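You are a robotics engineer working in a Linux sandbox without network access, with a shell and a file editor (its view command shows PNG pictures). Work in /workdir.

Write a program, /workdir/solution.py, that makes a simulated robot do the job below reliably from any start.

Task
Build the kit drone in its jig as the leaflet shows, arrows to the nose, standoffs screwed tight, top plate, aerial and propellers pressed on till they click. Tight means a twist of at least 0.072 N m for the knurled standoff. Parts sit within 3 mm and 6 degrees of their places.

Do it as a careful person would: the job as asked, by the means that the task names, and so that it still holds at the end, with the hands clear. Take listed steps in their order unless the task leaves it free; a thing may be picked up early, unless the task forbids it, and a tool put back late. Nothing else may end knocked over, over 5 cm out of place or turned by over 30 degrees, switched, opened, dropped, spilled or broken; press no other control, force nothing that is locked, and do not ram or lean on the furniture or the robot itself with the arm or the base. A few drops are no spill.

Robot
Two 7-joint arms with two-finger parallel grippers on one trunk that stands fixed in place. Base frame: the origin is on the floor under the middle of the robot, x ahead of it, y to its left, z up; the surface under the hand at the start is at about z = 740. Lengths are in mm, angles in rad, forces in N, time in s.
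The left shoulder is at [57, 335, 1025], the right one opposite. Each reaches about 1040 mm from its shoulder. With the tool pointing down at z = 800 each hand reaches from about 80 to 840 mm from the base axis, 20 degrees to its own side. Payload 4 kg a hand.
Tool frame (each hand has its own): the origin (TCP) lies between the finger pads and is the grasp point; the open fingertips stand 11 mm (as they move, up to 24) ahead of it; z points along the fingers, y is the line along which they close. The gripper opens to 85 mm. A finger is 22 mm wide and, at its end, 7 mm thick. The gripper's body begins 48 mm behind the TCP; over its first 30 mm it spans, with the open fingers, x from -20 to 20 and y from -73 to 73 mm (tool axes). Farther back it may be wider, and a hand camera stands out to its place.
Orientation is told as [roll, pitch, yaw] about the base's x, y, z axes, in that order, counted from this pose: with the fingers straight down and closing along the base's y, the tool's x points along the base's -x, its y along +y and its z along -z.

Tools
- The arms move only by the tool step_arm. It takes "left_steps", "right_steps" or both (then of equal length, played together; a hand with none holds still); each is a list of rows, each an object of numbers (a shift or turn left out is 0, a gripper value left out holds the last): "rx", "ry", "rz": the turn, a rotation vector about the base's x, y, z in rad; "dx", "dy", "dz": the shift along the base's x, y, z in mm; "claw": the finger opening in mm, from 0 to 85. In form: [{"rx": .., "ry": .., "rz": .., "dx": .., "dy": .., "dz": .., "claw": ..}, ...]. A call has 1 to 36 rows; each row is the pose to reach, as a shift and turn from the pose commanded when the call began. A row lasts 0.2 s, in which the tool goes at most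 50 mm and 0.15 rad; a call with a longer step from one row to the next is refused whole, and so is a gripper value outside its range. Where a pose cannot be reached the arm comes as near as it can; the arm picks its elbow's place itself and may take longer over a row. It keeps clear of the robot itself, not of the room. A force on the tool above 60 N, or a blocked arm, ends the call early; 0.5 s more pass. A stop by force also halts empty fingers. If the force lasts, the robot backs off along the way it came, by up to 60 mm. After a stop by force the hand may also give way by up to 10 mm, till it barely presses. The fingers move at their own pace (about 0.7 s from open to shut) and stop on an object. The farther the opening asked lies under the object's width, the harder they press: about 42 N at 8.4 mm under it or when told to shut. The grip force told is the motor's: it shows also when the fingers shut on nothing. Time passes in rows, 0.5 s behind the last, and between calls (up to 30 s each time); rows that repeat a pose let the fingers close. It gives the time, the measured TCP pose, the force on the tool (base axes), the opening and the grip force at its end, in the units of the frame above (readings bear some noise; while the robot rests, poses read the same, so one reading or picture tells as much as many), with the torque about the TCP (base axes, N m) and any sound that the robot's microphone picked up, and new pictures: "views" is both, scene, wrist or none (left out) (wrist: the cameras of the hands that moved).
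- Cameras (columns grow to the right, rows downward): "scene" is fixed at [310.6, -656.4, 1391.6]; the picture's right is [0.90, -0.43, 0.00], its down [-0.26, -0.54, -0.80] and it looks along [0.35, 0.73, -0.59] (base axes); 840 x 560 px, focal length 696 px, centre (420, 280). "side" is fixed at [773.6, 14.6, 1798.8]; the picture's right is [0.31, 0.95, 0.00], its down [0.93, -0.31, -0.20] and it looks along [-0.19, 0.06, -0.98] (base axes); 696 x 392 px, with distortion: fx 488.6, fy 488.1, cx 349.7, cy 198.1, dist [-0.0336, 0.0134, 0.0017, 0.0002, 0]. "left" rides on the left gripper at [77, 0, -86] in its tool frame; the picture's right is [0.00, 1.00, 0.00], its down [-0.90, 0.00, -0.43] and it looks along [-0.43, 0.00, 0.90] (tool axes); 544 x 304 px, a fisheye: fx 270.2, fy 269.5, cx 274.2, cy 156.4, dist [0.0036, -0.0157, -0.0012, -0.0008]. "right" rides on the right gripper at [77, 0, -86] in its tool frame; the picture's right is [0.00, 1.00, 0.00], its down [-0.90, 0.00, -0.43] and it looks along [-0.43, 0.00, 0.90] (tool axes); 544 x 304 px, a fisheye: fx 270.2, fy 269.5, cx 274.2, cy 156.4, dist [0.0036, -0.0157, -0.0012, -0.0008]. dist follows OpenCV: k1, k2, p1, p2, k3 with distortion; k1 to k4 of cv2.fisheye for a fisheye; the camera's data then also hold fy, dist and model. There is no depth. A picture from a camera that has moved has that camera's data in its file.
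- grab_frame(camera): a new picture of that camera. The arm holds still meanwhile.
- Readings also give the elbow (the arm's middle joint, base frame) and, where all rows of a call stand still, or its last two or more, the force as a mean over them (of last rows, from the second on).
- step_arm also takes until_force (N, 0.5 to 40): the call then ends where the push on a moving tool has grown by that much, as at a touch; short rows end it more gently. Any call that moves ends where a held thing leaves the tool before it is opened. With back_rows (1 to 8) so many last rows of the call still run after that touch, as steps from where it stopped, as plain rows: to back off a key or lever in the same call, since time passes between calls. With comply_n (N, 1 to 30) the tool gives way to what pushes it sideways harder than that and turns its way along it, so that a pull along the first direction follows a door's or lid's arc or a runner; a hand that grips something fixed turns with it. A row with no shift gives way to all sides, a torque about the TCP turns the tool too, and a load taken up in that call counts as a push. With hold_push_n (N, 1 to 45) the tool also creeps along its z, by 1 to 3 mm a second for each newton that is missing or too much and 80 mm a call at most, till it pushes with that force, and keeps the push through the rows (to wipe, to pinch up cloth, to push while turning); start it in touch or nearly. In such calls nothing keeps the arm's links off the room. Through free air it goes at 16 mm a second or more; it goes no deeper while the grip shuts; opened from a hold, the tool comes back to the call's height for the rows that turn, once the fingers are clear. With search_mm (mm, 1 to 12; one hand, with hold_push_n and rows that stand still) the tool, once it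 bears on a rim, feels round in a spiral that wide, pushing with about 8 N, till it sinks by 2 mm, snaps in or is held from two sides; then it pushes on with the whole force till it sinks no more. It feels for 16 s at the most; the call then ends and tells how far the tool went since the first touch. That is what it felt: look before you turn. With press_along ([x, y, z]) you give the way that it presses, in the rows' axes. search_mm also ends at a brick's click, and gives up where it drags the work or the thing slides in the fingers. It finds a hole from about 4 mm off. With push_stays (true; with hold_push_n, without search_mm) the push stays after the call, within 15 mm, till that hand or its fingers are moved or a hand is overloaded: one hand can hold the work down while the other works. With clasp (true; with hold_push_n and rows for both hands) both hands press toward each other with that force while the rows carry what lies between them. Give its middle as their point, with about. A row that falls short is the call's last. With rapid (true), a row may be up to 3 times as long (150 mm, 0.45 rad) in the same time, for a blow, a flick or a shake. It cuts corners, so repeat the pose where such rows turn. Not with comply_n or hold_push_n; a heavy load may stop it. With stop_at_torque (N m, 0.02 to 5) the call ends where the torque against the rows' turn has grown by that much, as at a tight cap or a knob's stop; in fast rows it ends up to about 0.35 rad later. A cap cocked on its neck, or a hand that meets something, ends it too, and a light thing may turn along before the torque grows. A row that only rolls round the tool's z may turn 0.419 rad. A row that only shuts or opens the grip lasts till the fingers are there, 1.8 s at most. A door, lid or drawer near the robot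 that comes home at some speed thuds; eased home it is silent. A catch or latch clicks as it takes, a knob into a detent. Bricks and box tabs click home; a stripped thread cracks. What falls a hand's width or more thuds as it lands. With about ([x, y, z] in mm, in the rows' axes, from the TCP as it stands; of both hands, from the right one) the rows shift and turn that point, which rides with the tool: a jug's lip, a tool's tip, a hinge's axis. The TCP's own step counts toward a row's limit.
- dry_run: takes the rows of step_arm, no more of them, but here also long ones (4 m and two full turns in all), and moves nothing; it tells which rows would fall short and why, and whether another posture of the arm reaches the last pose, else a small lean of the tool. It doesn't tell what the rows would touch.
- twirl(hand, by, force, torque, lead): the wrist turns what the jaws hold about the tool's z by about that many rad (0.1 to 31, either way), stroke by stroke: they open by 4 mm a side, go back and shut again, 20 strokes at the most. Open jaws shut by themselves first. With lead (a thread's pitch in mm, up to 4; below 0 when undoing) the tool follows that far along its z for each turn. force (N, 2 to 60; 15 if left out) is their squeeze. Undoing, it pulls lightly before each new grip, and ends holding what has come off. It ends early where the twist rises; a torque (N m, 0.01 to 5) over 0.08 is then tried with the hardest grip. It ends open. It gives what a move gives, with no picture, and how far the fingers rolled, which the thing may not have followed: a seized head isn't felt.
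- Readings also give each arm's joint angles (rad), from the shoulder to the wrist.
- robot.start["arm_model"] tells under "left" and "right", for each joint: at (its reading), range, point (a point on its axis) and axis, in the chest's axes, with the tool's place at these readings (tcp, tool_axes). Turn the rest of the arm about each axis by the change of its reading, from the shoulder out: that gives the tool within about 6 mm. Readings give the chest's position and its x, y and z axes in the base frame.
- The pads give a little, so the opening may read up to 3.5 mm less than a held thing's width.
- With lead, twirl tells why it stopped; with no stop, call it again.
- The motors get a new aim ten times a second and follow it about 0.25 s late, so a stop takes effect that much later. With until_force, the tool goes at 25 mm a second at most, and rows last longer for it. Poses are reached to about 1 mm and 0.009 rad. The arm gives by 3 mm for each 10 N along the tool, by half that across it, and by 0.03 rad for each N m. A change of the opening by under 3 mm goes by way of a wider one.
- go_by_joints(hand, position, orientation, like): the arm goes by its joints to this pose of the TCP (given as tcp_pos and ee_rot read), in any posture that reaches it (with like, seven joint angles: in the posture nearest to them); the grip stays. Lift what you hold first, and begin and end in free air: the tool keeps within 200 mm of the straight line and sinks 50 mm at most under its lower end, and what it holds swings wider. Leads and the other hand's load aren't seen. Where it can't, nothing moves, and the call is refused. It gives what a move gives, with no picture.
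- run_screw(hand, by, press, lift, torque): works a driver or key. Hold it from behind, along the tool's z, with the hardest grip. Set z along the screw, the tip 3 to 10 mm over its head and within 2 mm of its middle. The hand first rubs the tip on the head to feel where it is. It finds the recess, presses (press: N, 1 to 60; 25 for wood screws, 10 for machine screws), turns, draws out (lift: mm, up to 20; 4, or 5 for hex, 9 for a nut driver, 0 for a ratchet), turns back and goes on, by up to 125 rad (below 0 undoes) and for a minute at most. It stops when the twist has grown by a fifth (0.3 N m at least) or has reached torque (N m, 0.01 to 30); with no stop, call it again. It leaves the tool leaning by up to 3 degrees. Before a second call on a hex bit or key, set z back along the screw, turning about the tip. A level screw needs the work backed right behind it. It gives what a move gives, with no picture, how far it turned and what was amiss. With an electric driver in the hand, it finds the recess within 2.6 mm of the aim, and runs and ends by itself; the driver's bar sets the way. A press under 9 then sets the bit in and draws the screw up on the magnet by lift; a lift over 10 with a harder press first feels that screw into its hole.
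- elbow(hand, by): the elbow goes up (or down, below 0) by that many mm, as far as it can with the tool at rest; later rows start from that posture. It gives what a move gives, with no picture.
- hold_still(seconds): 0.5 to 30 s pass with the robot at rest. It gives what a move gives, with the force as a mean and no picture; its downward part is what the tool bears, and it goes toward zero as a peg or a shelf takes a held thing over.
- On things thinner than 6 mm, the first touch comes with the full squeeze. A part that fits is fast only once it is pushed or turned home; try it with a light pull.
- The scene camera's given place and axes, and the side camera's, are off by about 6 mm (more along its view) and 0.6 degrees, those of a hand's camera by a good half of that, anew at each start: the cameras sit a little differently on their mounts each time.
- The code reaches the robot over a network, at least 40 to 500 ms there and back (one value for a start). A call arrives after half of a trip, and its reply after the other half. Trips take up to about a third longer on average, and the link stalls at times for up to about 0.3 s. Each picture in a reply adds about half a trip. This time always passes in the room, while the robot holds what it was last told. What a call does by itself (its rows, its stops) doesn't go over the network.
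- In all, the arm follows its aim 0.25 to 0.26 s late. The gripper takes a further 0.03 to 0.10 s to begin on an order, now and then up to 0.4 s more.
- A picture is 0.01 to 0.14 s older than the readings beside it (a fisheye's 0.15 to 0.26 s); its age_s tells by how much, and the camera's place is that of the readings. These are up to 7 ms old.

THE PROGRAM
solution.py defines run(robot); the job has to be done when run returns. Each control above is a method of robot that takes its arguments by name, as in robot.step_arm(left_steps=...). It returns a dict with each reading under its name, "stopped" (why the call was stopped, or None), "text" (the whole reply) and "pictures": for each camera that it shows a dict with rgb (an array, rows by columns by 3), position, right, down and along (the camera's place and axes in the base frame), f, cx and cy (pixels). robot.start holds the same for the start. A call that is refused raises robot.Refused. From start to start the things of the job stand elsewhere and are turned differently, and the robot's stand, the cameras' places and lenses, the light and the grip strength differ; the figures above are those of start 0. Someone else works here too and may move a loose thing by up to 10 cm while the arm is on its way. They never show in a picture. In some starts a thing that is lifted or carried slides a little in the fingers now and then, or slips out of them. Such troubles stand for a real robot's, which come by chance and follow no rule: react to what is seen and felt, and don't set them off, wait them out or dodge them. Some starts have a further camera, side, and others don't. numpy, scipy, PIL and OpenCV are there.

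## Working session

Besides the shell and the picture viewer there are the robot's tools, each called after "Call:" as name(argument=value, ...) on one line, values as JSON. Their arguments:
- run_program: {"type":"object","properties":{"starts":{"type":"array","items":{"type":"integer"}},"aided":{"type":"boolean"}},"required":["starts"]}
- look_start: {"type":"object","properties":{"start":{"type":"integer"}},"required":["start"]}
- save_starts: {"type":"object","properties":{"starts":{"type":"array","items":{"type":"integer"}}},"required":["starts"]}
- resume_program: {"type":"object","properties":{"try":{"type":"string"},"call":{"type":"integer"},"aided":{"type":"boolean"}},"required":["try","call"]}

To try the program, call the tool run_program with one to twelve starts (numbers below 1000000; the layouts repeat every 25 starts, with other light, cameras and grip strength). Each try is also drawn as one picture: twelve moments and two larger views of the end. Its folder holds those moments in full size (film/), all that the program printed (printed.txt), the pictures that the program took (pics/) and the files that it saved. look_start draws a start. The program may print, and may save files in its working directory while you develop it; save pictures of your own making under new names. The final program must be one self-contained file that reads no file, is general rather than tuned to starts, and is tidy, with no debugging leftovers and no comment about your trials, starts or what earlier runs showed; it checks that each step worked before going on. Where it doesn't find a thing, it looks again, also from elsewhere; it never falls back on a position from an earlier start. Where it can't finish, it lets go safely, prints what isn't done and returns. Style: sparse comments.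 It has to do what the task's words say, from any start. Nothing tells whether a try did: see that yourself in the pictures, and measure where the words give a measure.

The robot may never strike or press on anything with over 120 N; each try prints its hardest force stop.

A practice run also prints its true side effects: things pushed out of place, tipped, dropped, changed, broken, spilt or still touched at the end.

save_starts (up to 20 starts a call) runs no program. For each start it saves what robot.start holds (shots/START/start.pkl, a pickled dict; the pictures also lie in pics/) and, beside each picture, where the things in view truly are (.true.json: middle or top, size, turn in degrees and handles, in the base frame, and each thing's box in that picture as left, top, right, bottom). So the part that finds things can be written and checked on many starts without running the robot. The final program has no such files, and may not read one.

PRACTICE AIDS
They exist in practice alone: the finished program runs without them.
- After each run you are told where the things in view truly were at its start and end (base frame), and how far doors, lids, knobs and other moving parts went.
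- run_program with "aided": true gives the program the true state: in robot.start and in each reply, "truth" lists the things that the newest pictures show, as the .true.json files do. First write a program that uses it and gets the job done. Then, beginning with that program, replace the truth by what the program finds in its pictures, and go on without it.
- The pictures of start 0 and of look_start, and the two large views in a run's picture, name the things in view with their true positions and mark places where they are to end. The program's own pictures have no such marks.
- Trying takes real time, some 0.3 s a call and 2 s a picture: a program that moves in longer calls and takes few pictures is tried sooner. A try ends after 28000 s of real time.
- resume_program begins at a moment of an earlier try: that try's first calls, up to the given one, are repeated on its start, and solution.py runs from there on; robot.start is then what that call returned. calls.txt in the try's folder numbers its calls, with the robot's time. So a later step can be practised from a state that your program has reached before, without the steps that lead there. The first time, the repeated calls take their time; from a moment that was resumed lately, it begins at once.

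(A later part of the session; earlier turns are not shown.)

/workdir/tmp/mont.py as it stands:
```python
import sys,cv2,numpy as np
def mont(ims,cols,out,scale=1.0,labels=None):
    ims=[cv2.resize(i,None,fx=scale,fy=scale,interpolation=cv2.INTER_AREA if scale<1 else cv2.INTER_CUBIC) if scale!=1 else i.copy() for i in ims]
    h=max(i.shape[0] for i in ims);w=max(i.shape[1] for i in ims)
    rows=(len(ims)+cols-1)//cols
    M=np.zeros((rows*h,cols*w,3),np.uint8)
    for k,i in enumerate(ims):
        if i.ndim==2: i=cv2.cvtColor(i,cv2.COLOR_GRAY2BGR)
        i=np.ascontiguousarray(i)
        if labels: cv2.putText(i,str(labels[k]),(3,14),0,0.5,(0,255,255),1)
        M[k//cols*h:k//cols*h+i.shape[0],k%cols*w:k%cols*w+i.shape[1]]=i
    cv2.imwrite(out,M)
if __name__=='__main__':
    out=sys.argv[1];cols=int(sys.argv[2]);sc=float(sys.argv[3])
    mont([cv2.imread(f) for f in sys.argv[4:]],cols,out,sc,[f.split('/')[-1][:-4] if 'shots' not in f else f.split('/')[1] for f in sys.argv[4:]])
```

View /workdir/tmp/a.png

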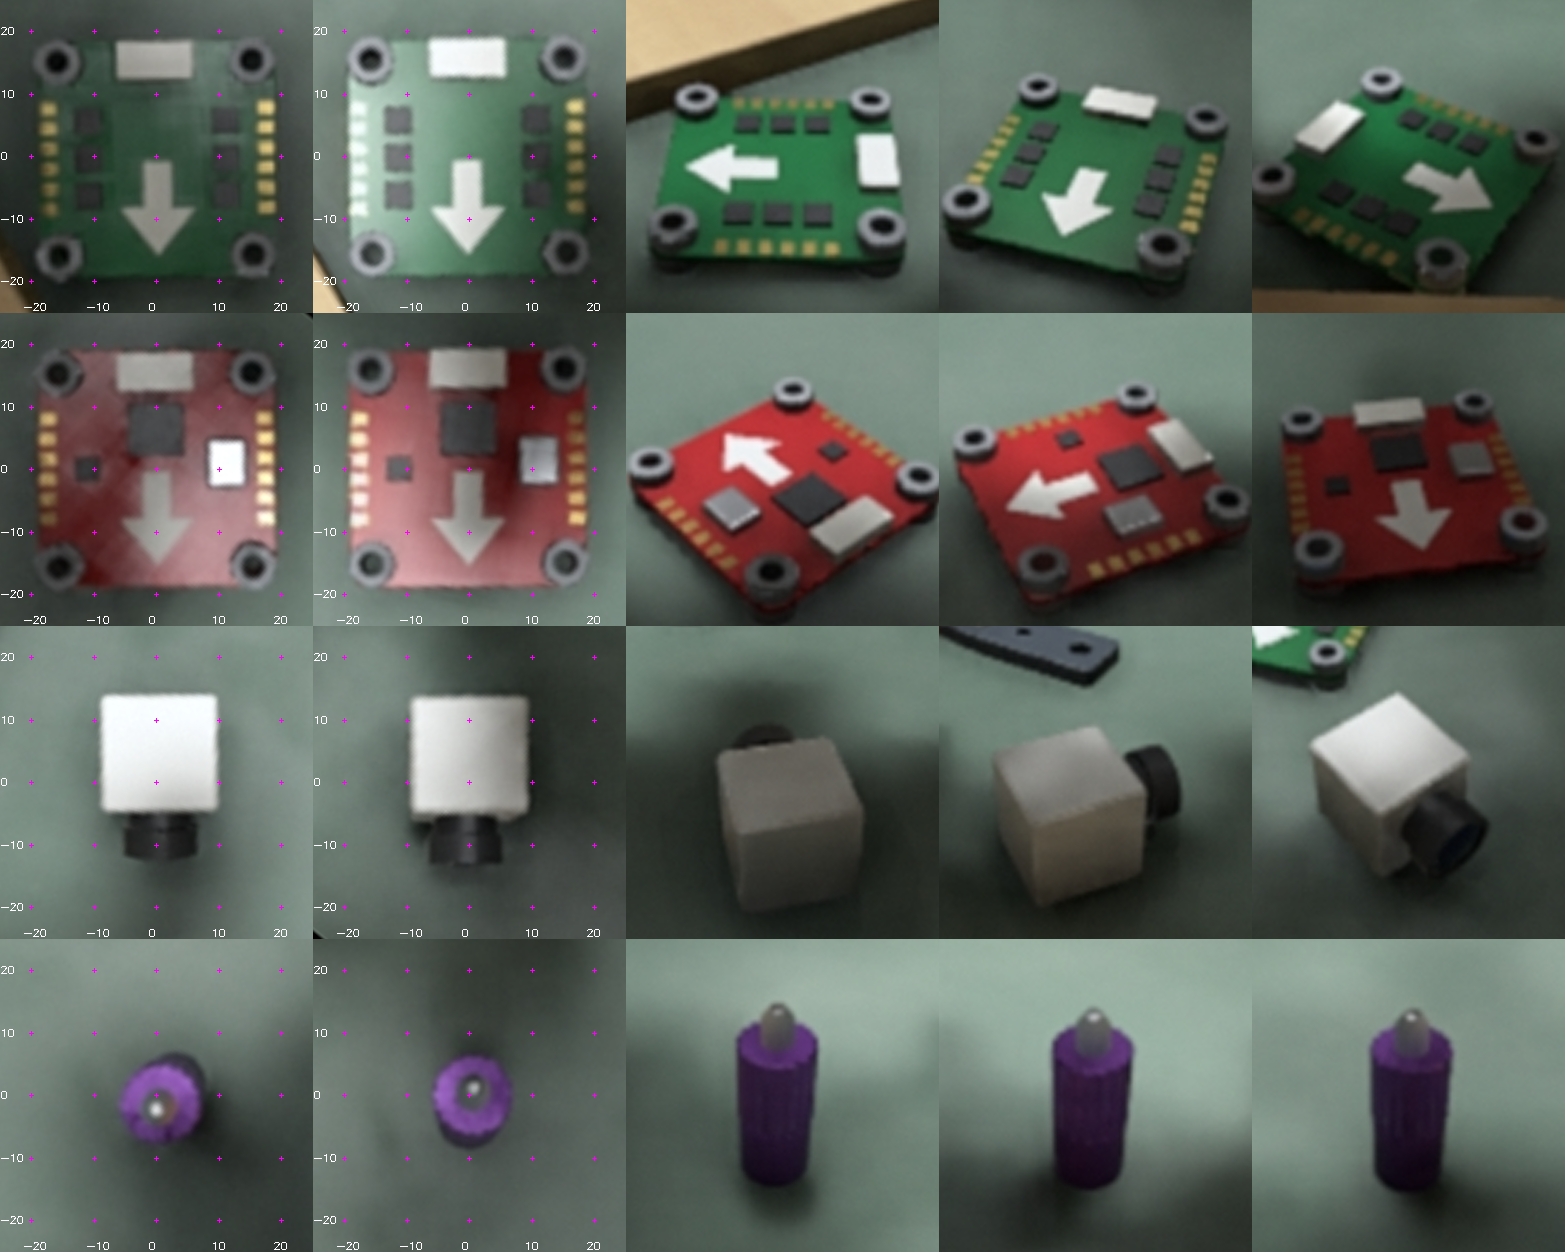

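View /workdir/tmp/b.png

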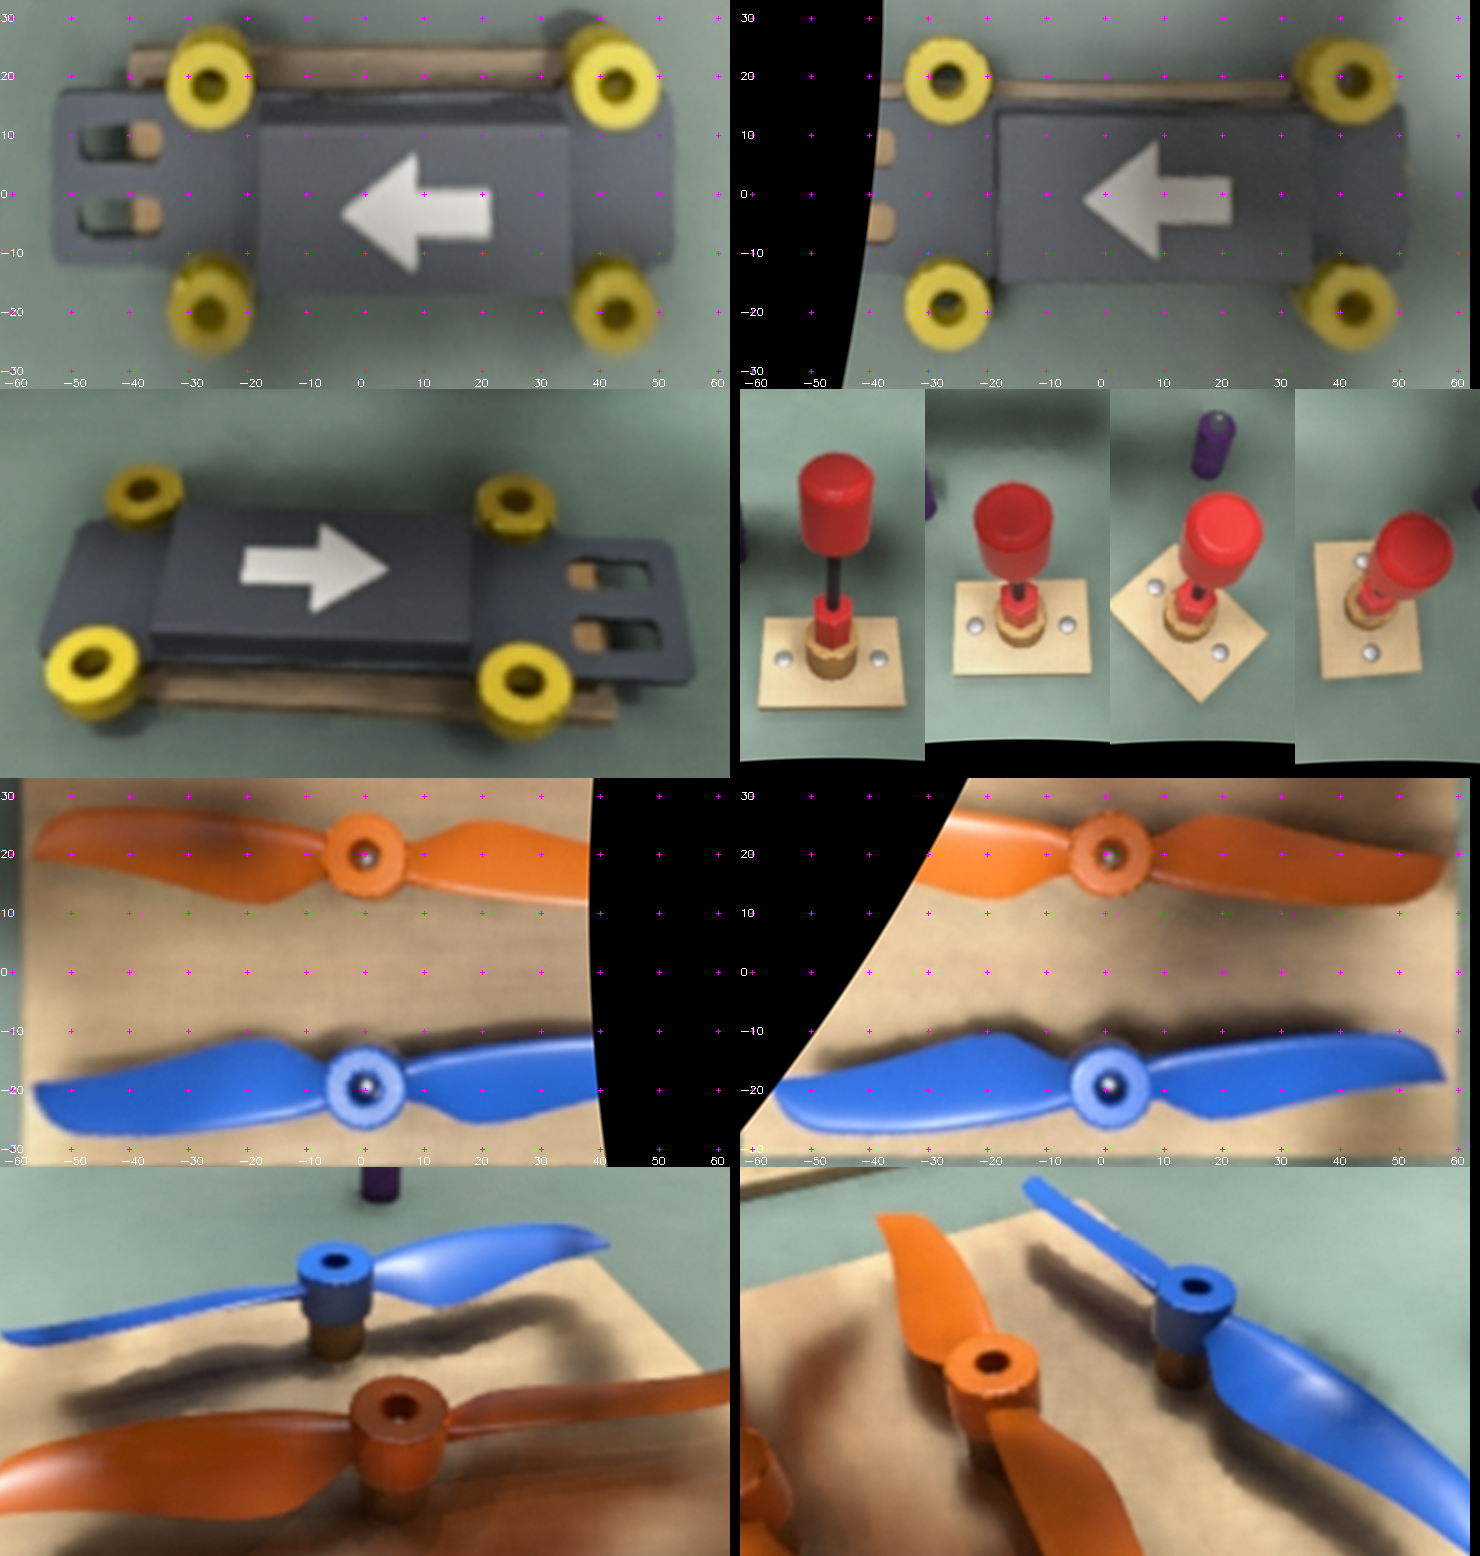

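```bash
cd /workdir; mkdir -p src; cat > src/a_geom.py <<'E'
"""Builds the racing drone kit in its jig, finding every part with the hand cameras."""
import itertools

import cv2
import numpy as np
from scipy.spatial import ConvexHull
from scipy.spatial.transform import Rotation

X, Y, Z = np.eye(3)
HANDS = ("left", "right")
CORNERS = ((1, 1), (1, -1), (-1, 1), (-1, -1))


# ---------------------------------------------------------------- geometry

def turn(vector):
    return Rotation.from_rotvec(vector).as_matrix()


def rotvec(matrix):
    return Rotation.from_matrix(matrix).as_rotvec()


def norm(v):
    return np.linalg.norm(v, axis=-1)


def unit(v):
    return v / (norm(v)[..., None] + 1e-12)


def ramp(v, low, high):
    return np.clip((v - low) / (high - low), 0, 1)


def pose(at=(0, 0, 0), rot=np.eye(3)):
    T = np.eye(4)
    T[:3, :3], T[:3, 3] = rot, at
    return T


def flat(x, y, z, yaw=0.0):
    return pose((x, y, z), turn(Z * yaw))


def inverse(T):
    return pose(-T[:3, 3] @ T[:3, :3], T[:3, :3].T)


def apply(T, points):
    return np.asarray(points, float) @ T[:3, :3].T + T[:3, 3]


def raised(T, dz):
    return pose(Z * dz) @ T


def heading(T):
    return np.arctan2(T[1, 0] - T[0, 1], T[0, 0] + T[1, 1])


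def nudged(T, step):
    return pose(T[:3, 3] + step[:3], turn(step[3:]) @ T[:3, :3])


def offset(A, B):
    """The shift and turn that take pose A to pose B."""
    return np.r_[B[:3, 3] - A[:3, 3], rotvec(B[:3, :3] @ A[:3, :3].T)]
E
cat > src/b_shape.py <<'E'


# ---------------------------------------------------------------- solid models

(ANY, HOLE, CARBON, BLACK, STEEL, WHITE, GOLD, WOOD, MAT,
 YELLOW, BLUE, ORANGE, PURPLE, RED, GREEN, HAND) = range(16)


def lathe(paint, x, y, *rings, sides=20):
    """A convex solid of revolution from (radius, height) rings."""
    a = np.arange(sides) * 2 * np.pi / sides
    grow = 1 + (np.pi / sides) ** 2 / 4
    return np.array([(x + r * grow * np.cos(t), y + r * grow * np.sin(t), z)
                     for r, z in rings for t in a]), paint


def rod(paint, x, y, r, z0, z1, sides=20):
    return lathe(paint, x, y, (r, z0), (r, z1), sides=sides)


def pin(x, y, r, z0, z1):
    return lathe(STEEL, x, y, (r, z0), (r, z1 - 1.5 * r), (0.45 * r, z1), sides=12)


def slab(paint, outline, z0, z1):
    return np.array([(x, y, z) for z in (z0, z1) for x, y in outline], float), paint


def box(paint, x0, x1, y0, y1, z0, z1):
    return slab(paint, ((x0, y0), (x1, y0), (x1, y1), (x0, y1)), z0, z1)


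def arrow(paint, tail, neck, tip, shaft, head, z):
    return [box(paint, tail, neck + 0.5, -shaft, shaft, z - 0.2, z),
            slab(paint, ((neck, -head), (tip, 0), (neck, head)), z - 0.2, z)]


def moved(T, solid):
    return apply(T, solid[0]), solid[1]


class Shape:
    """A union of painted convex solids, with sample points on its edges and skin."""

    def __init__(self, solids, spacing=1.5):
        self.corners = np.concatenate([v for v, _ in solids])
        self.paints = np.array([paint for _, paint in solids])
        low, high = self.corners.min(0), self.corners.max(0)
        self.middle = (low + high) / 2
        self.radius = norm(self.corners - self.middle).max()
        rng = np.random.default_rng(0)
        planes, ends, faces, triangles, first = [], [], [], [], 0
        for v, _ in solids:
            hull = ConvexHull(v)
            planes.append(np.unique(hull.equations.round(6) + 0.0, axis=0))
            triangles.append(v[hull.simplices])
            normals = hull.equations[:, :3]
            for k in range(3):
                other = hull.neighbors[:, k]
                real = (other > np.arange(len(other))) & ((normals * normals[other]).sum(1) < 0.9999)
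                ends.append(np.delete(hull.simplices, k, 1)[real] + first)
                faces.append(np.stack([normals, normals[other]], 1)[real])
            first += len(v)
        self.owner = np.repeat(np.arange(len(planes)), [len(p) for p in planes])
        self.planes = np.concatenate(planes)

        ends, faces = np.concatenate(ends), np.concatenate(faces)
        span = self.corners[ends[:, 1]] - self.corners[ends[:, 0]]
        count = np.ceil(norm(span) / spacing).astype(int)
        which = np.repeat(np.arange(len(ends)), count)
        share = np.concatenate([(np.arange(n) + 0.5) / n for n in count])
        self.edge_at = self.corners[ends[which, 0]] + span[which] * share[:, None]
        self.edge_span = (span / count[:, None])[which]
        self.edge_faces = faces[which]
        self.crease = (faces[which, 0] * faces[which, 1]).sum(1) < 0.75
        self.ends, self.share = ends[which], share  # DEV

        t = np.concatenate(triangles)
        area = norm(np.cross(t[:, 1] - t[:, 0], t[:, 2] - t[:, 0])) / 2
        pick = rng.choice(len(t), int(area.sum() / (2 * spacing ** 2)), p=area / area.sum())
        self.skin = np.einsum("nk,nkj->nj", rng.dirichlet((1, 1, 1), len(pick)), t[pick])
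        cloud = np.r_[self.corners, self.edge_at, self.skin]
        self.cloud = cloud[np.unique(np.floor(cloud / (2 * spacing)), axis=0, return_index=True)[1]]

    def cast(self, T, eye, rays):
        """Distance, paint and surface normal where each unit ray first meets the shape."""
        depth, paint, normal = np.full(len(rays), np.inf), np.zeros(len(rays), int), np.zeros_like(rays)
        eye, rays = apply(inverse(T), eye), rays @ T[:3, :3]
        near = np.flatnonzero(norm(np.cross(rays, self.middle - eye)) < self.radius)
        height = self.planes[:, :3] @ eye + self.planes[:, 3]
        outside = np.isin(self.owner, self.owner[height > 0])
        front, back = np.flatnonzero(height > 0), np.flatnonzero((height <= 0) & outside)
        if not len(near) or not len(front):
            return depth, paint, normal
        scaled = (-self.planes[:, :3] / np.where(height == 0, -1e-9, height)[:, None]).astype(np.float32)
        beams = rays[near].T.astype(np.float32)
        solids, starts = np.unique(self.owner[front], return_index=True)
        closeness = scaled[front] @ beams
        enter = np.array([part.min(0) for part in np.split(closeness, starts[1:])])
        starts = np.unique(self.owner[back], return_index=True)[1]
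        leave = np.array([part.max(0) for part in np.split(scaled[back] @ beams, starts[1:])])
        enter[enter <= leave] = 0
        best = enter.max(0)
        hit = best > 0
        face = front[(closeness[:, hit] == best[hit]).argmax(0)]
        depth[near[hit]] = 1 / best[hit]
        paint[near[hit]] = self.paints[solids[enter[:, hit].argmax(0)]]
        normal[near[hit]] = self.planes[face, :3] @ T[:3, :3].T
        return depth, paint, normal


def cast_all(things, eye, rays):
    """Like Shape.cast for several placed shapes; also tells which one each ray met."""
    casts = [shape.cast(T, eye, rays) for shape, T in things]
    which, each = np.argmin([c[0] for c in casts], 0), np.arange(len(rays))
    return [np.array([c[k] for c in casts])[which, each] for k in range(3)] + [which]


def fingertip(opening):
    """How far the fingertips stand ahead of the TCP."""
    return 24.3 - 57.15 + np.sqrt(57.15 ** 2 - (opening / 2 - 5.5) ** 2)


def finger_solids(opening):
    tip, w, solids = fingertip(opening), opening / 2, []
    for s in (1, -1):
        for half, section in (
                (11.2, ((w, tip), (w + 7.5, tip), (w + 7.5, tip - 38), (w, tip - 38))),
                (8, ((w + 7, tip - 3), (w + 12, tip - 20), (w + 16, tip - 40), (w + 7, tip - 40))),
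                (14, ((w + 1, tip - 38), (w + 30, tip - 42), (w + 33, tip - 54), (w + 1, tip - 54))),
                (20, ((w + 1, tip - 42), (w + 14, tip - 42), (25, -75), (3, -75))),
                (14, ((w + 18, tip - 46), (w + 32, tip - 50), (66 + w / 5, -66), (20, -75)))):
            solids.append((np.array([(x, s * y, z) for x in (half, -half) for y, z in section]), HAND))
    return solids
E
cat > dev/pmodels.py <<'E'
A55=np.radians(55)
def jig(p):
    s=[box(WOOD,-p('xb',103),p('xf',103),-p('y',111),p('y',111),-p('th',10),0)]
    for a,b in CORNERS:
        s.append(rod(CARBON,a*p('dx',77.59),b*p('dy',81.26),p('dr',11),0,p('dh',2.5),sides=32))
        s.append(rod(STEEL,a*p('sx',51.5),b*p('sy',101),p('sr',3),0,.3))
    return s+arrow(RED,p('a0',83),p('a1',91),p('a2',99),p('a3',2.5),p('a4',6),p('az',.1))
def bottom(p):
    t=p('t',2.5)
    s=[box(CARBON,-34,34,-p('w',22),p('w',22),0,t),box(CARBON,-p('xt',76),-30,-p('wt',10),p('wt',10),0,t),box(CARBON,30,p('xn',70),-p('wn',14),p('wn',14),0,t)]
    for a,b in CORNERS:
        x,y=a*(34+p('lp',16)*np.cos(A55)),b*(19+p('lp',16)*np.sin(A55))
        s.append((np.r_[rod(0,x,y,p('lr',8),0,t)[0],rod(0,a*(34-6*np.cos(A55)),b*(19-6*np.sin(A55)),p('lr',8),0,t)[0]],CARBON))
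        s+=[pin(a*p('sx',34),b*p('sy',19),p('sr',2.5),t,p('sh',17)),pin(x,y,p('pr',1.5),t,p('ph',10)),pin(a*p('b',15.25),b*p('b',15.25),p('br',1.4),t,p('bh',22))]
    for b in(1,-1):
        s.append(box(HOLE,-p('hx',9),p('hx',9),b*p('h0',2.5),b*p('h1',9.5),-.05,t+.05))
    c,o,i,h=p('cx',57),p('co',13),p('ci',10),p('ch',8)
    oy,iy=p('coy',13),p('ciy',10)
    for b in(1,-1):
        s+=[box(YELLOW,c-o,c+o,b*iy,b*oy,t,h),box(YELLOW,c+b*i,c+b*o,-oy,oy,t,h)]
    s+=[rod(YELLOW,-p('ax',65),0,p('ar',7),t,p('ah',15)),rod(HOLE,-p('ax',65),0,p('ahr',2.7),t,p('ah',15)+.05)]
    return s
def arm(p,col=ORANGE):
    t=p('t',4);w=p('w',8);m=p('m',76)
    s=[slab(CARBON,[(x,b*y) for b in(1,-1) for x,y in((-p('x0',7),w),(p('x1',25),w),(40,p('w2',6)))],0,t),box(CARBON,39,70,-p('w3',6),p('w3',6),0,t),
       rod(CARBON,m,0,p('r0',13),0,t,28),rod(BLACK,m,0,p('r1',12),t,p('z1',8),28),rod(col,m,0,p('r2',12.5),p('z1',8),p('z2',22),28),pin(m,0,p('rs',2.5),22,p('z3',33)),
       box(col,p('s0',39),p('s1',60),-p('sw',6.4),p('sw',6.4),0,p('sh',6)),box(WHITE,p('c0',25.5),p('c1',31.5),-p('cw',3.5),p('cw',3.5),t,p('ch',5.5)),
       rod(HOLE,0,0,p('h0',2.8),-.05,t+.05),rod(HOLE,p('hp',16),0,p('h1',2),-.05,t+.05)]
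    for k in range(5): s.append(rod(HOLE,m+p('vr',7.8)*np.cos(k*.4*np.pi),p('vr',7.8)*np.sin(k*.4*np.pi),p('v',2.8),20,p('z2',22)+.05,12))
    return s
def board(p,col=GREEN):
    w=p('w',19);t=p('t',5)
    s=[box(col,-w,w,-w,w,p('t0',3.4),t),box(WHITE,-p('c0',18),-p('c1',12.5),-p('cw',6),p('cw',6),t,p('ch',7.5))]+arrow(WHITE,p('a0',.5),p('a1',8),p('a2',16),p('a3',2.3),p('a4',6),t+.1)
    for a,b in CORNERS:
        g=p('g',15.25);s+=[rod(STEEL,a*g,b*g,p('gr',3.5),0,p('gh',7),14),rod(HOLE,a*g,b*g,p('hr',1.8),-.05,p('gh',7)+.05,12)]
    if col==GREEN:
        for b in(1,-1):
            for k in(-1,0,1): s.append(box(BLACK,k*p('k0',6)-p('k1',2.2),k*p('k0',6)+p('k1',2.2),b*p('k2',8.8),b*p('k3',13.2),t,t+p('k4',1)))
    else:
        s+=[box(BLACK,-p('m0',10.5),-p('m1',2),-p('m2',4.4),p('m2',4.4),t,t+1),box(BLACK,-2,2,-p('m3',13),-p('m4',9),t,t+1),box(STEEL,-p('m5',3.7),p('m5',3.7),p('m6',8),p('m7',14),t,t+p('m8',1.5))]
    return s
def camera(p):
    w=p('w',9.5);L=pose((0,0,p('lz',11)),turn(Y*np.pi/2))
    return [box(WHITE,-p('l',9.5),p('l',9.5),-w,w,0,p('h',19)),moved(L,rod(BLACK,0,0,p('lr',6),9,p('lx',17.5)))]
def standoff(p):
    return [rod(PURPLE,0,0,p('r0',5.6),0,p('z0',10)),rod(PURPLE,0,0,p('r',6),p('z0',10),p('h',25)),pin(0,0,p('pr',2.5),24,p('ph',32))]
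def top(p):
    t=p('t',2.5);h=p('h',8)
    s=[box(CARBON,-p('x0',46),p('x1',62),-p('w',15),p('w',15),p('t0',0),t),box(CARBON,-p('b0',26),p('b1',26),-p('bw',14),p('bw',14),t,h)]+arrow(WHITE,-p('a0',12.5),p('a1',0),p('a2',12.5),p('a3',4),p('a4',10),h+.1)
    for a,b in CORNERS: s+=[rod(YELLOW,a*p('gx',34),b*p('gy',19),p('gr',7),0,p('gh',5)),rod(HOLE,a*p('gx',34),b*p('gy',19),p('hr',2.7),-.05,p('gh',5)+.05)]
    for b in(1,-1): s.append(box(HOLE,p('h0',43),p('h1',57),b*p('h2',3.3),b*p('h3',9.7),p('t0',0)-.05,t+.05))
    return s
def aerial(p):
    return [rod(STEEL,0,0,2.5,0,p('z0',10),12),rod(RED,0,0,p('r0',5.2),p('z0',10),p('z1',26),6),rod(BLACK,0,0,p('r1',1.8),25,56,12),lathe(RED,0,0,(p('r2',8),p('z2',54)),(p('r2',8),p('z3',72)-1.5),(p('r3',6.5),p('z3',72)))]
def prop(p,col=BLUE):
    m=1 if col==BLUE else -1
    s=[rod(col,0,0,p('r',6.7),0,p('h',10)),rod(HOLE,0,0,p('hr',2.6),-.05,p('h',10)+.05)]
    xs=(6,12,18,24,34,44,51,55,57)
    le=(3,5,6.2,7.2,8.2,8.5,7.5,4.5,1);te=(-2,-4.3,-6.5,-6,-3.5,-1.5,-.5,0,.3)
    zl=(7.5,8,8.5,8.5,8,7.5,7,6.5,6);zt=(4.5,3,2,2.5,3.5,4.5,5,5.5,5.8)
    sec=[[(x,m*p(f'l{x}',a),p(f'zl{x}',c)+d) for d in(-.4,.4)]+[(x,m*p(f't{x}',b),p(f'zt{x}',e)+d) for d in(-.2,.2)] for x,a,b,c,e in zip(xs,le,te,zl,zt)]
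    for k in range(len(xs)-1):
        for b in(1,-1): s.append((np.array(sec[k]+sec[k+1])*[b,b,1],col))
    return s
E
cat > src/d_view.py <<'E'


# ---------------------------------------------------------------- pictures

MOUNT = pose((76.85, 0, -86.05), turn((-0.3486, -0.3486, 1.5414)))
MAT_COLOUR = np.array([0.86, 1.12, 1.02], np.float32)
HUES = {YELLOW: (52, 12, 0.3), BLUE: (220, 18, 0.38), ORANGE: (22, 11, 0.5), PURPLE: (274, 22, 0.3),
        RED: (358, 11, 0.35), GREEN: (138, 20, 0.42), GOLD: (48, 15, 0.3)}
SHADE = np.array([3, 1, 2, 1, 3.5, 6, 5, 5, 4, 5, 3, 4, 2.5, 3, 3, 0])


def likeness(rgb):
    """How well each pixel (colour-balanced, the mat being 1 bright) agrees with each paint, 0 to 1."""
    hue, sat, value = np.moveaxis(cv2.cvtColor(rgb + np.float32(0.02), cv2.COLOR_RGB2HSV), -1, 0)

    def tint(middle, width):
        return ramp(abs((hue - middle + 180) % 360 - 180), 1.5 * width, 0.7 * width)

    like = np.full((HAND + 1,) + hue.shape, 0.5, np.float32)
    for paint, (middle, width, least) in HUES.items():
        like[paint] = tint(middle, width) * ramp(sat, least - 0.12, least + 0.08)
    like[MAT] = tint(155, 35) * ramp(sat, 0.05, 0.12) * ramp(sat, 0.45, 0.33)
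    like[WOOD] = tint(37, 13) * ramp(sat, 0.1, 0.2) * ramp(sat, 0.65, 0.52)
    plain = ramp(sat, 0.42, 0.28) * (1 - like[MAT]) * (1 - like[WOOD] * ramp(sat, 0.2, 0.3))
    like[STEEL] = plain
    like[WHITE] = plain * ramp(value, 0.25, 0.7)
    like[CARBON] = plain * ramp(value, 1.6, 0.9)
    like[BLACK] = like[HAND] = np.maximum(plain * ramp(value, 0.9, 0.5), ramp(value, 0.2, 0.1))
    return like


class View:
    """One picture of a hand camera, with the mounting correction of that camera."""

    def __init__(self, picture, hand, opening, mounts):
        self.hand, self.opening, self.mounts = hand, opening, mounts
        axes = np.column_stack([picture[k] for k in ("right", "down", "along")])
        self.tool = pose(picture["position"], turn(rotvec(axes))) @ inverse(MOUNT)
        self.focal = np.array([picture["f"], picture["fy"]])
        self.centre = np.array([picture["cx"], picture["cy"]])
        self.lens = np.r_[np.asarray(picture["dist"])[::-1], 1]
        self.rgb = np.ascontiguousarray(picture["rgb"])
        self.size = np.array(self.rgb.shape[1::-1])
        few = self.rgb[::4, ::4]
        hue, sat, value = np.moveaxis(cv2.cvtColor(few, cv2.COLOR_RGB2HSV), -1, 0)
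        mat = few[(hue > 50) & (hue < 100) & (sat > 20) & (sat < 110) & (value > 50) & (value < 250)]
        self.gain = (MAT_COLOUR / np.median(mat, 0) if len(mat) > 150 else np.full(3, 1 / 135)).astype(np.float32)

    @property
    def camera(self):
        return self.tool @ self.mounts[self.hand]

    @property
    def eye(self):
        return self.camera[:3, 3]

    def project(self, points):
        q = apply(inverse(self.camera), points)
        r = norm(q[..., :2]) + 1e-9
        angle = np.minimum(np.arctan2(r, q[..., 2]), 1.4)
        return q[..., :2] * (angle * np.polyval(self.lens, angle ** 2) / r)[..., None] * self.focal + self.centre

    def rays(self, pixels):
        m = (pixels - self.centre) / self.focal
        angle = r = norm(m) + 1e-9
        for _ in range(5):
            angle = r / np.polyval(self.lens, np.minimum(angle, 1.4) ** 2)
        local = np.concatenate([m * (np.sin(angle) / r)[..., None], np.cos(angle)[..., None]], -1)
        return local @ self.camera[:3, :3].T

    def shows(self, pixels, margin=2):
        inside = ((pixels > margin) & (pixels < self.size - 1 - margin)).all(-1)
        return inside & (norm(pixels - self.centre) < 272 - margin)

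    def colours(self, pixels, how=cv2.INTER_LINEAR):
        return cv2.remap(self.rgb, pixels.astype(np.float32), None, how, borderMode=cv2.BORDER_REPLICATE) * self.gain

    def fingers(self):
        return finger_shape(round(self.opening)), self.tool


@functools.lru_cache(None)
def finger_shape(opening):
    return Shape(finger_solids(opening), 10)


# ---------------------------------------------------------------- fitting models to pictures

def visible_edges(view, shape, T, others=()):
    """Edge points of the shape that show in a view: place, pixel, normal, length and paint on both sides."""
    eye = view.eye
    facing = np.einsum("nkj,nj->nk", shape.edge_faces, apply(inverse(T), eye) - shape.edge_at) > 0
    index = np.flatnonzero((facing[:, 0] != facing[:, 1]) | (facing[:, 0] & shape.crease))
    at = apply(T, shape.edge_at[index])
    pixel = view.project(at)
    keep = view.shows(pixel, 3)
    index, at, pixel = index[keep], at[keep], pixel[keep]
    along = (view.project(at + shape.edge_span[index] @ T[:3, :3].T * 0.1) - pixel) * 10
    normal = unit(along) @ [[0, 1], [-1, 0]]
    rays = view.rays(np.r_[pixel - 0.35 * normal, pixel + 0.35 * normal])
    depth, paint, face, which = (v.reshape((2, len(at)) + v.shape[1:])
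                                 for v in cast_all([(shape, T), view.fingers(), *others], eye, rays))
    beyond = depth - norm(at - eye)
    fold = (paint[0] == paint[1]) & (beyond < 3).all(0)
    keep = (beyond > -1.2).all(0) & ((beyond < 2.5) & (which == 0)).any(0)
    keep &= ~(fold & ((face[0] * face[1]).sum(1) > 0.75))
    weight = np.minimum(norm(along), 3) / 3 * np.where(paint[0] == paint[1], 0.4, 1)
    view.index = index[keep]  # DEV
    return at[keep], pixel[keep], normal[keep], weight[keep], paint[:, keep]


class Edges:
    """The picture's edges found across each visible model edge, up to reach pixels away."""

    def __init__(self, view, shape, T, others, reach):
        at, pixel, normal, self.weight, paint = visible_edges(view, shape, T, others)
        self.at = at
        self.pixel, self.normal, self.index = pixel, normal, view.index  # DEV
        self.slope = np.stack([((view.project(at + 0.05 * a) - pixel) * normal).sum(1) * 20 for a in (X, Y, Z)], 1)
        self.found, self.strength = np.zeros((2, len(at), 4))
        if not len(at):
            return
        steps = np.arange(-reach - 2, reach + 2.1, 0.5)
        line = pixel[:, None] + normal[:, None] * steps[:, None]
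        along = (normal @ [[0, 1], [-1, 0]])[:, None]
        colour = sum(view.colours(line + k * along, cv2.INTER_CUBIC) for k in (-1, 0, 1)) / 3
        linear = colour ** GAMMA
        change = norm(linear[:, 4:-2] - linear[:, 2:-4])
        before, after = colour[:, 1:-7], colour[:, 7:-1]
        a, b, c = change[:, :-2], change[:, 1:-1], change[:, 2:]
        place = steps[4:-4] + 0.25 * (c - a) / np.maximum(2 * b - a - c, 1e-6)
        contrast = norm(colour[:, 5:-3] - colour[:, 3:-5]) / (norm(colour[:, 4:-4]) + 0.3)
        like, rows = likeness(colour), np.arange(len(at))
        one, two = like[paint[0], rows], like[paint[1], rows]
        fits = one[:, 1:-7] - one[:, 7:-1] + two[:, 7:-1] - two[:, 1:-7]
        vivid = (paint >= YELLOW) & (paint < HAND)
        fits += vivid[0, :, None] * (one[:, 1:-7] - 0.5) + vivid[1, :, None] * (two[:, 7:-1] - 0.5)
        lighter = np.clip((SHADE[paint[1]] - SHADE[paint[0]]) / 4, -0.5, 0.5)
        fits += lighter[:, None] * np.sign((after - before).sum(-1))
        strength = ((b > a) & (b >= c)) * ramp(contrast, 0.015, 0.11) * (0.1 + 0.9 * ramp(fits, -0.8, 0.5))
        best = np.argsort(-strength * (1 + 0.2 * contrast), 1)[:, :4]
        self.strength = np.take_along_axis(strength, best, 1)
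        self.found = np.where(self.strength > 0, np.take_along_axis(place, best, 1), 0)

    def jacobian(self, about):
        return np.c_[self.slope, np.cross(self.at - about, self.slope)]


def settle(edges, J, prior, pull, widths, start=None):
    """The step that lays model edges on picture edges, by soft assignment in narrowing windows."""
    found, strength, weight = (np.concatenate([getattr(e, k) for e in edges]) for k in ("found", "strength", "weight"))
    step = np.zeros(J.shape[1]) if start is None else start
    for width in widths:
        for _ in range(3):
            vote = strength * np.exp(-0.5 * ((found - (J @ step)[:, None]) / width) ** 2)
            total = vote.sum(1)
            aim = (vote * found).sum(1) / (total + 1e-9)
            w = weight * total / (total + 0.25) / width ** 2
            H = J.T @ (J * w[:, None]) + prior
            step = np.linalg.solve(H, J.T @ (w * aim) + prior @ pull)
    vote = strength * np.exp(-0.5 * ((found - (J @ step)[:, None]) / 0.7) ** 2)
    return step, (weight * vote.max(1)).sum() / (weight.sum() + 3), H


RESTING = (20, 20, 0.05, 1e-3, 1e-3, 0.5)
LOOSE = (5, 5, 5, 0.2, 0.2, 0.2)


def fit(views, shape, T, spread=RESTING, others=(), reaches=(6, 3, 2), axes=np.eye(3)):
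    """Refines a pose; spread is how far it may be off along and about the axes. Gives pose and support."""
    frame = np.kron(np.eye(2), axes)
    prior, guess, support = frame @ np.diag(np.array(spread, float) ** -2) @ frame.T, T, 0.0
    for reach in reaches:
        edges = [Edges(view, shape, T, others, reach) for view in views]
        J = np.concatenate([e.jacobian(T[:3, 3]) for e in edges])
        step, support, _ = settle(edges, J, prior, offset(T, guess), (reach / 2, reach / 3, reach / 4))
        T = nudged(T, step)
    return T, support
E
sed -i 's/^import itertools/import functools\nimport itertools/' src/a_geom.py
cat > dev/pf.py <<'E'
import pickle,sys,time
sys.path.insert(0,'/workdir/tmp')
from mont import mont
for f in('src/a_geom','src/b_shape','src/d_view','dev/pmodels'): exec(compile(open(f'/workdir/{f}.py').read(),f,'exec'))
np.set_printoptions(suppress=True,precision=3,linewidth=170)
GAMMA=1.0
def mk(c): return MOUNT@pose(c[:3],turn(c[3:]))
mounts={'left':mk([-.5,-.1,8.1,-.0012,-.0006,-.0064]),'right':mk([3.9,-1.2,.8,.004,-.001,-.003])}
def load(run):
    V=[]
    for p in pickle.load(open(f'/workdir/runs/{run}/log.pkl','rb')):
        if p['hand'] in mounts:
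            v=View(p,p['hand'],p['state'][p['hand']+'_opening'],mounts);v.tag=p['tag'];v.p=p;V.append(v)
    return V
def draw(v,shape,T,others=(),size=400,pad=12):
    e=Edges(v,shape,T,others,2)
    uv=v.project(apply(T,shape.corners));lo=uv.min(0)-pad;hi=uv.max(0)+pad;s=size/(hi-lo).max();lo=(lo+hi)/2-size/s/2
    im=cv2.warpAffine(v.rgb[...,::-1],np.array([[s,0,-lo[0]*s],[0,s,-lo[1]*s]]),(size,size),flags=cv2.INTER_CUBIC)
    im=(255*(im/255.)**.75).astype(np.uint8)
    ok=(e.strength*np.exp(-.5*(e.found/.7)**2)).max(1) if len(e.at) else []
    for p,o in zip(e.pixel,ok): cv2.circle(im,tuple(((p-lo)*s*8).astype(int)),6,(0,255,0) if o>.3 else (255,0,255),-1,cv2.LINE_AA,3)
    return im
class Par(dict):
    def __call__(s,k,v): return s.setdefault(k,float(v))
def pfit(items,P,fixed=(),reaches=(5,4,3,2,2,2),sd=1.5,spread=(5,5,.03,.001,.001,.2),cal=False):
    """items: [fn,views,T]"""
    for it in items: it[0](P)
    keys=[k for k in P if k not in fixed];P0=dict(P);n=len(keys);T0=[it[2] for it in items];N=n+6*len(items)+12
    for reach in reaches:
        E=[];Js=[]
        for i,(fn,views,T) in enumerate(items):
            sh=Shape(fn(P));D=[]
            for k in keys:
                Q=Par(P);Q[k]+=.01;d=(np.concatenate([v for v,_ in fn(Q)])-sh.corners)*100
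                D.append((d[sh.ends[:,0]]*(1-sh.share[:,None])+d[sh.ends[:,1]]*sh.share[:,None])@T[:3,:3].T)
            for v in views:
                e=Edges(v,sh,T,(),reach);J=np.zeros((len(e.at),N))
                for k in range(n): J[:,k]=(D[k][e.index]*e.slope).sum(1)
                J[:,n+6*i:n+6*i+6]=e.jacobian(T[:3,3])
                o=N-12+6*HANDS.index(v.hand);J[:,o:o+6]=-e.jacobian(v.eye)@np.kron(np.eye(2),v.tool[:3,:3])
                E.append(e);Js.append(J)
        pr=np.diag(np.r_[np.full(n,sd),np.tile(spread,len(items)),np.tile([5,5,5,.01,.01,.01],2)*(1 if cal else 1e-5)]**-2.)
        pull=np.r_[[P0[k]-P[k] for k in keys],np.concatenate([offset(it[2],t) for it,t in zip(items,T0)]),np.zeros(12)]
        st,sup,H=settle(E,np.concatenate(Js),pr,pull,(reach/2,reach/3,reach/4))
        for k,d in zip(keys,st): P[k]+=d
        for i,it in enumerate(items): it[2]=nudged(it[2],st[n+6*i:n+6*i+6])
        if cal:
            for i,h in enumerate(HANDS): mounts[h]=nudged(mounts[h],st[N-12+6*i:][:6])
    s=np.sqrt(np.diag(np.linalg.inv(H)))
    print('support %.3f'%sup,' '.join(f'{k}={P[k]:.2f}'+(f'(±{e:.1f})' if e>.2 else '') for k,e in zip(keys,s)))
    for it in items: print('  ',it[2][:3,3],np.degrees(heading(it[2])).round(2),it[2][2,:2])
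E
python3 - <<'E'
exec(open('dev/pf.py').read())
V=load('004_start0')+load('003_start0')
J=[v for v in V if v.tag=='jig']
for GAMMA in(1.0,1.5,2.2):
    t=time.time();P=Par();it=[[jig,J,flat(611,70,750,np.pi)]]
    pfit(it,P,spread=(5,5,5,.01,.01,.1),cal=True,reaches=(4,3,2,2))
    for h in HANDS: print(offset(MOUNT,mounts[h])*[1,1,1,1e3,1e3,1e3])
    print(time.time()-t)
E
```

```text
support 0.896 xb=99.36 xf=99.58 y=107.46 th=10.00(±1.5) dx=77.58 dy=81.23 dr=10.85 dh=2.05 sx=50.40 sy=99.78 sr=1.37 a0=81.02 a1=88.82 a2=96.64 a3=2.31 a4=6.53 az=0.23
   [610.894  69.91  748.887] -179.91 [-0.002  0.001]
[-3.61  -0.764  8.491  2.569 -1.147 -6.147]
[-0.096  5.17   4.579  4.434  5.979 -4.176]
3.2255711555480957
support 0.896 xb=99.25 xf=99.50 y=107.36 th=10.00(±1.5) dx=77.56 dy=81.21 dr=10.98 dh=2.13 sx=50.37 sy=99.76 sr=1.42 a0=80.95 a1=88.75 a2=96.75 a3=2.39 a4=6.68 az=0.27
   [610.89   69.905 748.863] -179.92 [-0.002  0.001]
[-3.623 -0.77   8.546  2.514 -1.202 -6.07 ]
[-0.099  5.169  4.598  4.406  5.945 -4.103]
3.262599468231201
support 0.892 xb=99.11 xf=99.38 y=107.23 th=10.00(±1.5) dx=77.53 dy=81.18 dr=11.13 dh=2.21 sx=50.34 sy=99.74 sr=1.50 a0=80.85 a1=88.65 a2=96.87 a3=2.49 a4=6.87 az=0.32
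   [610.885  69.899 748.831] -179.92 [-0.002  0.001]
[-3.642 -0.78   8.616  2.452 -1.265 -5.997]
[-0.085  5.168  4.628  4.384  5.833 -4.051]
3.3115265369415283
```

```bash
cd /workdir; cat >> dev/pf.py <<'E'
GAMMA=1.5
mounts['left']=nudged(MOUNT,np.array([-3.623,-0.77,8.546,2.514e-3,-1.202e-3,-6.07e-3]))
mounts['right']=nudged(MOUNT,np.array([-0.099,5.169,4.598,4.406e-3,5.945e-3,-4.103e-3]))
E
python3 - <<'E'
exec(open('dev/pf.py').read())
V=load('004_start0')+load('003_start0')
J=[v for v in V if v.tag=='jig']
P=Par();it=[[jig,J,flat(611,70,749,np.pi)]]
pfit(it,P,spread=(5,5,5,.01,.01,.1),cal=True,reaches=(4,3,2,2))
sh=Shape(jig(P));T=it[0][2]
A=[];B=[]
for v in J:
    T1,s=fit([v],sh,T,(5,5,5,1e-5,1e-5,.1),reaches=(2,2))
    A.append(offset(T,T1)*[1,1,1,1e3,1e3,1e3]);B.append(offset(v.tool,pose(v.p['tcp'],v.p['R']))*[1,1,1,1e3,1e3,1e3])
A=np.array(A);B=np.array(B)
for h in HANDS:
    m=np.array([v.hand==h for v in J]);print(A[m].std(0),B[m].mean(0),B[m].std(0),[np.corrcoef(A[m,k],B[m,k])[0,1].round(2) for k in(0,1,2,5)])
print(np.c_[A[:22,[0,1,2,5]],B[:22]].round(2))
g=lambda t:[v for v in V if v.tag==t]
r=np.radians;I=[];PP={}
for name,items in dict(arm=[[arm,g('arm'),flat(525,272,740,r(-100))@pose((-41,0,0))],[lambda p:arm(p,BLUE),g('armb'),flat(454,158,740,r(-103))@pose((-41,0,0))]],
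    bottom=[[bottom,g('bot')+g('leaf')[2:4]+g('cam'),flat(782,223,740,r(-86))]],
    board=[[board,g('green'),flat(603,207,740,r(-31))],[lambda p:board(p,RED),g('red'),flat(337,306,740,r(-79))]],
    cam=[[camera,g('cam'),flat(665,219,740,r(26))@pose((-4,0,0))]],so=[[standoff,g('so'),flat(456,-140,740)]],
    top=[[top,g('top')+g('bot')+g('aer'),flat(776,-20,752,r(-90))@pose((-8,0,0))]],aer=[[aerial,g('aer'),flat(771,-165,748,r(-90))]],
    prop=[[prop,g('prop'),flat(527,-170,756,r(-90))],[lambda p:prop(p,ORANGE),g('prop'),flat(565,-170,756,r(-90))]]).items():
    print(name);P=PP[name]=Par();pfit(items,P)
    for fn,vs,T in items[:1]: I+=[draw(v,Shape(fn(P)),T) for v in (vs[0],vs[3])]
mont(I,4,'tmp/a.png')
E
```

```text
support 0.896 xb=99.25 xf=99.50 y=107.36 th=10.00(±1.5) dx=77.56 dy=81.21 dr=10.98 dh=2.13 sx=50.35 sy=99.77 sr=1.42 a0=80.95 a1=88.75 a2=96.74 a3=2.39 a4=6.68 az=0.27
   [610.89   69.905 748.864] -179.92 [-0.002  0.001]
[0.127 0.138 0.205 0.    0.    0.295] [ 0.34   0.221 -0.225  0.817  1.175  0.28 ] [0.161 0.172 0.2   0.66  0.651 0.562] [np.float64(-0.54), np.float64(-0.62), np.float64(-0.66), np.float64(-0.03)]
[0.381 0.288 0.15  0.    0.    0.166] [-0.496  0.799 -0.14   0.854  1.081 -0.587] [0.191 0.101 0.108 0.428 0.299 0.443] [np.float64(0.18), np.float64(-0.06), np.float64(-0.77), np.float64(0.73)]
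[[ 0.04 -0.08  0.1  -0.38  0.39  0.3  -0.49  0.59  2.08 -0.04]
 [ 0.15  0.04  0.13  0.28  0.22  0.06 -0.54  0.42  2.67  0.15]
 [ 0.03  0.17 -0.07  0.27  0.5   0.12 -0.02  1.47  1.12 -0.05]
 [ 0.02  0.    0.09  0.1   0.3   0.11 -0.25  0.39  1.68 -0.51]
 [-0.07  0.13 -0.08  0.38  0.25 -0.01 -0.32  0.42  1.37  1.25]
 [-0.11 -0.05  0.04  0.42  0.4   0.21 -0.37  0.39  0.31 -0.43]
 [ 0.02 -0.32  0.02  0.06  0.39  0.15 -0.32  1.82  1.03  0.76]
 [-0.18 -0.03 -0.41  0.38  0.6   0.29 -0.    1.95  1.74 -0.49]
 [-0.12  0.23 -0.17  0.38  0.35  0.16 -0.26  0.81  0.6  -0.33]
 [ 0.22 -0.03 -0.25 -0.13  0.24  0.09  0.05  1.55  0.6   0.51]
 [-0.04 -0.11 -0.38 -0.06  0.38  0.58  0.35  1.64  0.79 -0.05]
 [ 0.05  0.31 -0.15  0.48  0.22 -0.07 -0.17  0.84  0.27  1.03]
 [-0.19 -0.06 -0.21  0.55  0.31  0.2   0.04  0.59  0.64  0.25]
 [ 0.06  0.04 -0.23  0.07  0.13  0.31 -0.08  1.85 -0.06  0.45]
 [-0.16  0.13 -0.32 -0.3   0.34  0.22 -0.1   0.34  0.59  0.23]
 [-0.34  0.04 -0.4  -0.47  0.52  0.26 -0.19  1.49  1.29 -0.63]
 [ 0.    0.18 -0.11 -0.18  0.19 -0.07 -0.11  1.48  0.65  0.42]
 [-0.01  0.03 -0.06  0.26  0.28  0.22 -0.45  1.18  0.86  0.57]
 [-0.11 -0.01 -0.05  0.12  0.42  0.3  -0.03  1.51  1.92 -0.01]
 [-0.2  -0.06  0.29 -0.12  0.68  0.17 -0.15 -0.12  0.86  1.04]
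 [-0.08  0.09 -0.04  0.21  0.49  0.19 -0.23  0.74  1.14  0.92]
 [ 0.05 -0.11  0.14  0.54  0.21  0.56 -0.32  0.2   1.29 -0.3 ]]
arm
support 0.624 t=4.62 w=7.82 m=75.16 x0=6.85 x1=23.81(±0.3) w2=5.44 w3=5.74 r0=13.34 r1=12.70 z1=8.55 r2=12.27 z2=22.52 rs=2.33 z3=32.88 s0=38.05 s1=58.70 sw=5.83 sh=6.60 c0=24.81 c1=30.50 cw=3.24 ch=7.31 h0=2.87 hp=15.79 h1=2.01 vr=7.97 v=2.93
   [531.793 311.533 739.973] -99.65 [0.    0.001]
   [462.655 197.721 740.015] -102.78 [0.    0.001]
bottom
support 0.505 t=2.03 w=21.87 xt=75.80 wt=10.01 xn=69.21 wn=13.73 lp=15.79 lr=7.99 sx=34.14 sy=19.10 sr=0.87 sh=15.02 pr=1.04 ph=10.14 b=15.25 br=1.17 bh=20.86 hx=9.17 h0=2.28 h1=9.82 cx=54.42 co=11.82 ci=9.94 ch=9.01 coy=13.39 ciy=10.14 ax=63.66 ar=6.78 ah=16.38 ahr=2.77
   [781.948 223.083 739.901] -85.71 [0.001 0.002]
board
support 0.607 w=18.58 t=4.79 t0=2.66 c0=18.25 c1=12.55 cw=5.82 ch=7.26 a0=0.53 a1=7.90 a2=15.30 a3=2.24 a4=6.01 g=15.11 gr=3.42 gh=7.63 hr=1.87 k0=5.96 k1=2.25 k2=8.58 k3=13.23 k4=0.44 m0=10.47 m1=1.92 m2=4.52 m3=12.83 m4=8.84 m5=4.41 m6=8.44 m7=13.94 m8=2.29
   [603.084 206.774 739.972] -30.43 [ 0.001 -0.   ]
   [336.77  306.189 739.966] -78.55 [0.001 0.001]
cam
support 0.676 w=9.14 lz=10.50 l=9.15 h=18.14 lr=6.20 lx=17.41
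   [660.825 217.115 740.031] 26.15 [ 0.    -0.001]
so
support 0.356 r0=4.41 z0=9.67(±0.6) r=4.47 h=25.78 pr=0.94 ph=31.10
   [ 456.534 -140.68   739.993] -0.09 [ 0. -0.]
top
support 0.463 t=1.11 h=8.21 x0=45.81 x1=61.83 w=16.01 t0=1.38 b0=25.37 b1=26.28 bw=13.87 a0=12.18 a1=-0.21 a2=11.95 a3=4.60 a4=10.32 gx=33.81 gy=18.62 gr=6.90 gh=5.69 hr=3.02 h0=42.74 h1=56.82 h2=3.82 h3=9.14
   [776.311 -11.269 751.987] -89.76 [-0.001 -0.001]
aer
support 0.431 z0=10.86(±0.4) r0=4.90 z1=25.43(±0.3) r1=1.64 r2=7.99 z2=55.48(±0.2) z3=70.91 r3=7.61
   [ 770.555 -164.133  748.002] -90.46 [0.001 0.   ]
prop
support 0.377 r=5.64 h=9.87 hr=1.52 l6=3.06 zl6=6.35 t6=-2.65 zt6=3.99 l12=4.21 zl12=6.75 t12=-5.82 zt12=1.88 l18=5.17 zl18=7.89 t18=-7.33 zt18=1.79 l24=6.07 zl24=8.40 t24=-6.22 zt24=1.56 l34=7.52(±0.3) zl34=7.70 t34=-3.34(±0.3) zt34=2.35 l44=7.73(±0.3) zl44=6.82 t44=-0.83(±0.3) zt44=3.49 l51=6.97(±0.4) zl51=5.72 t51=0.24(±0.4) zt51=4.05 l55=4.83(±0.4) zl55=4.93 t55=0.60(±0.4) zt55=4.51 l57=2.11(±0.5) zl57=4.63 t57=0.68(±0.5) zt57=5.07(±0.2)
   [ 527.292 -170.364  755.969] -89.66 [0.002 0.   ]
   [ 564.957 -170.635  756.016] -89.01 [ 0.001 -0.   ]
```

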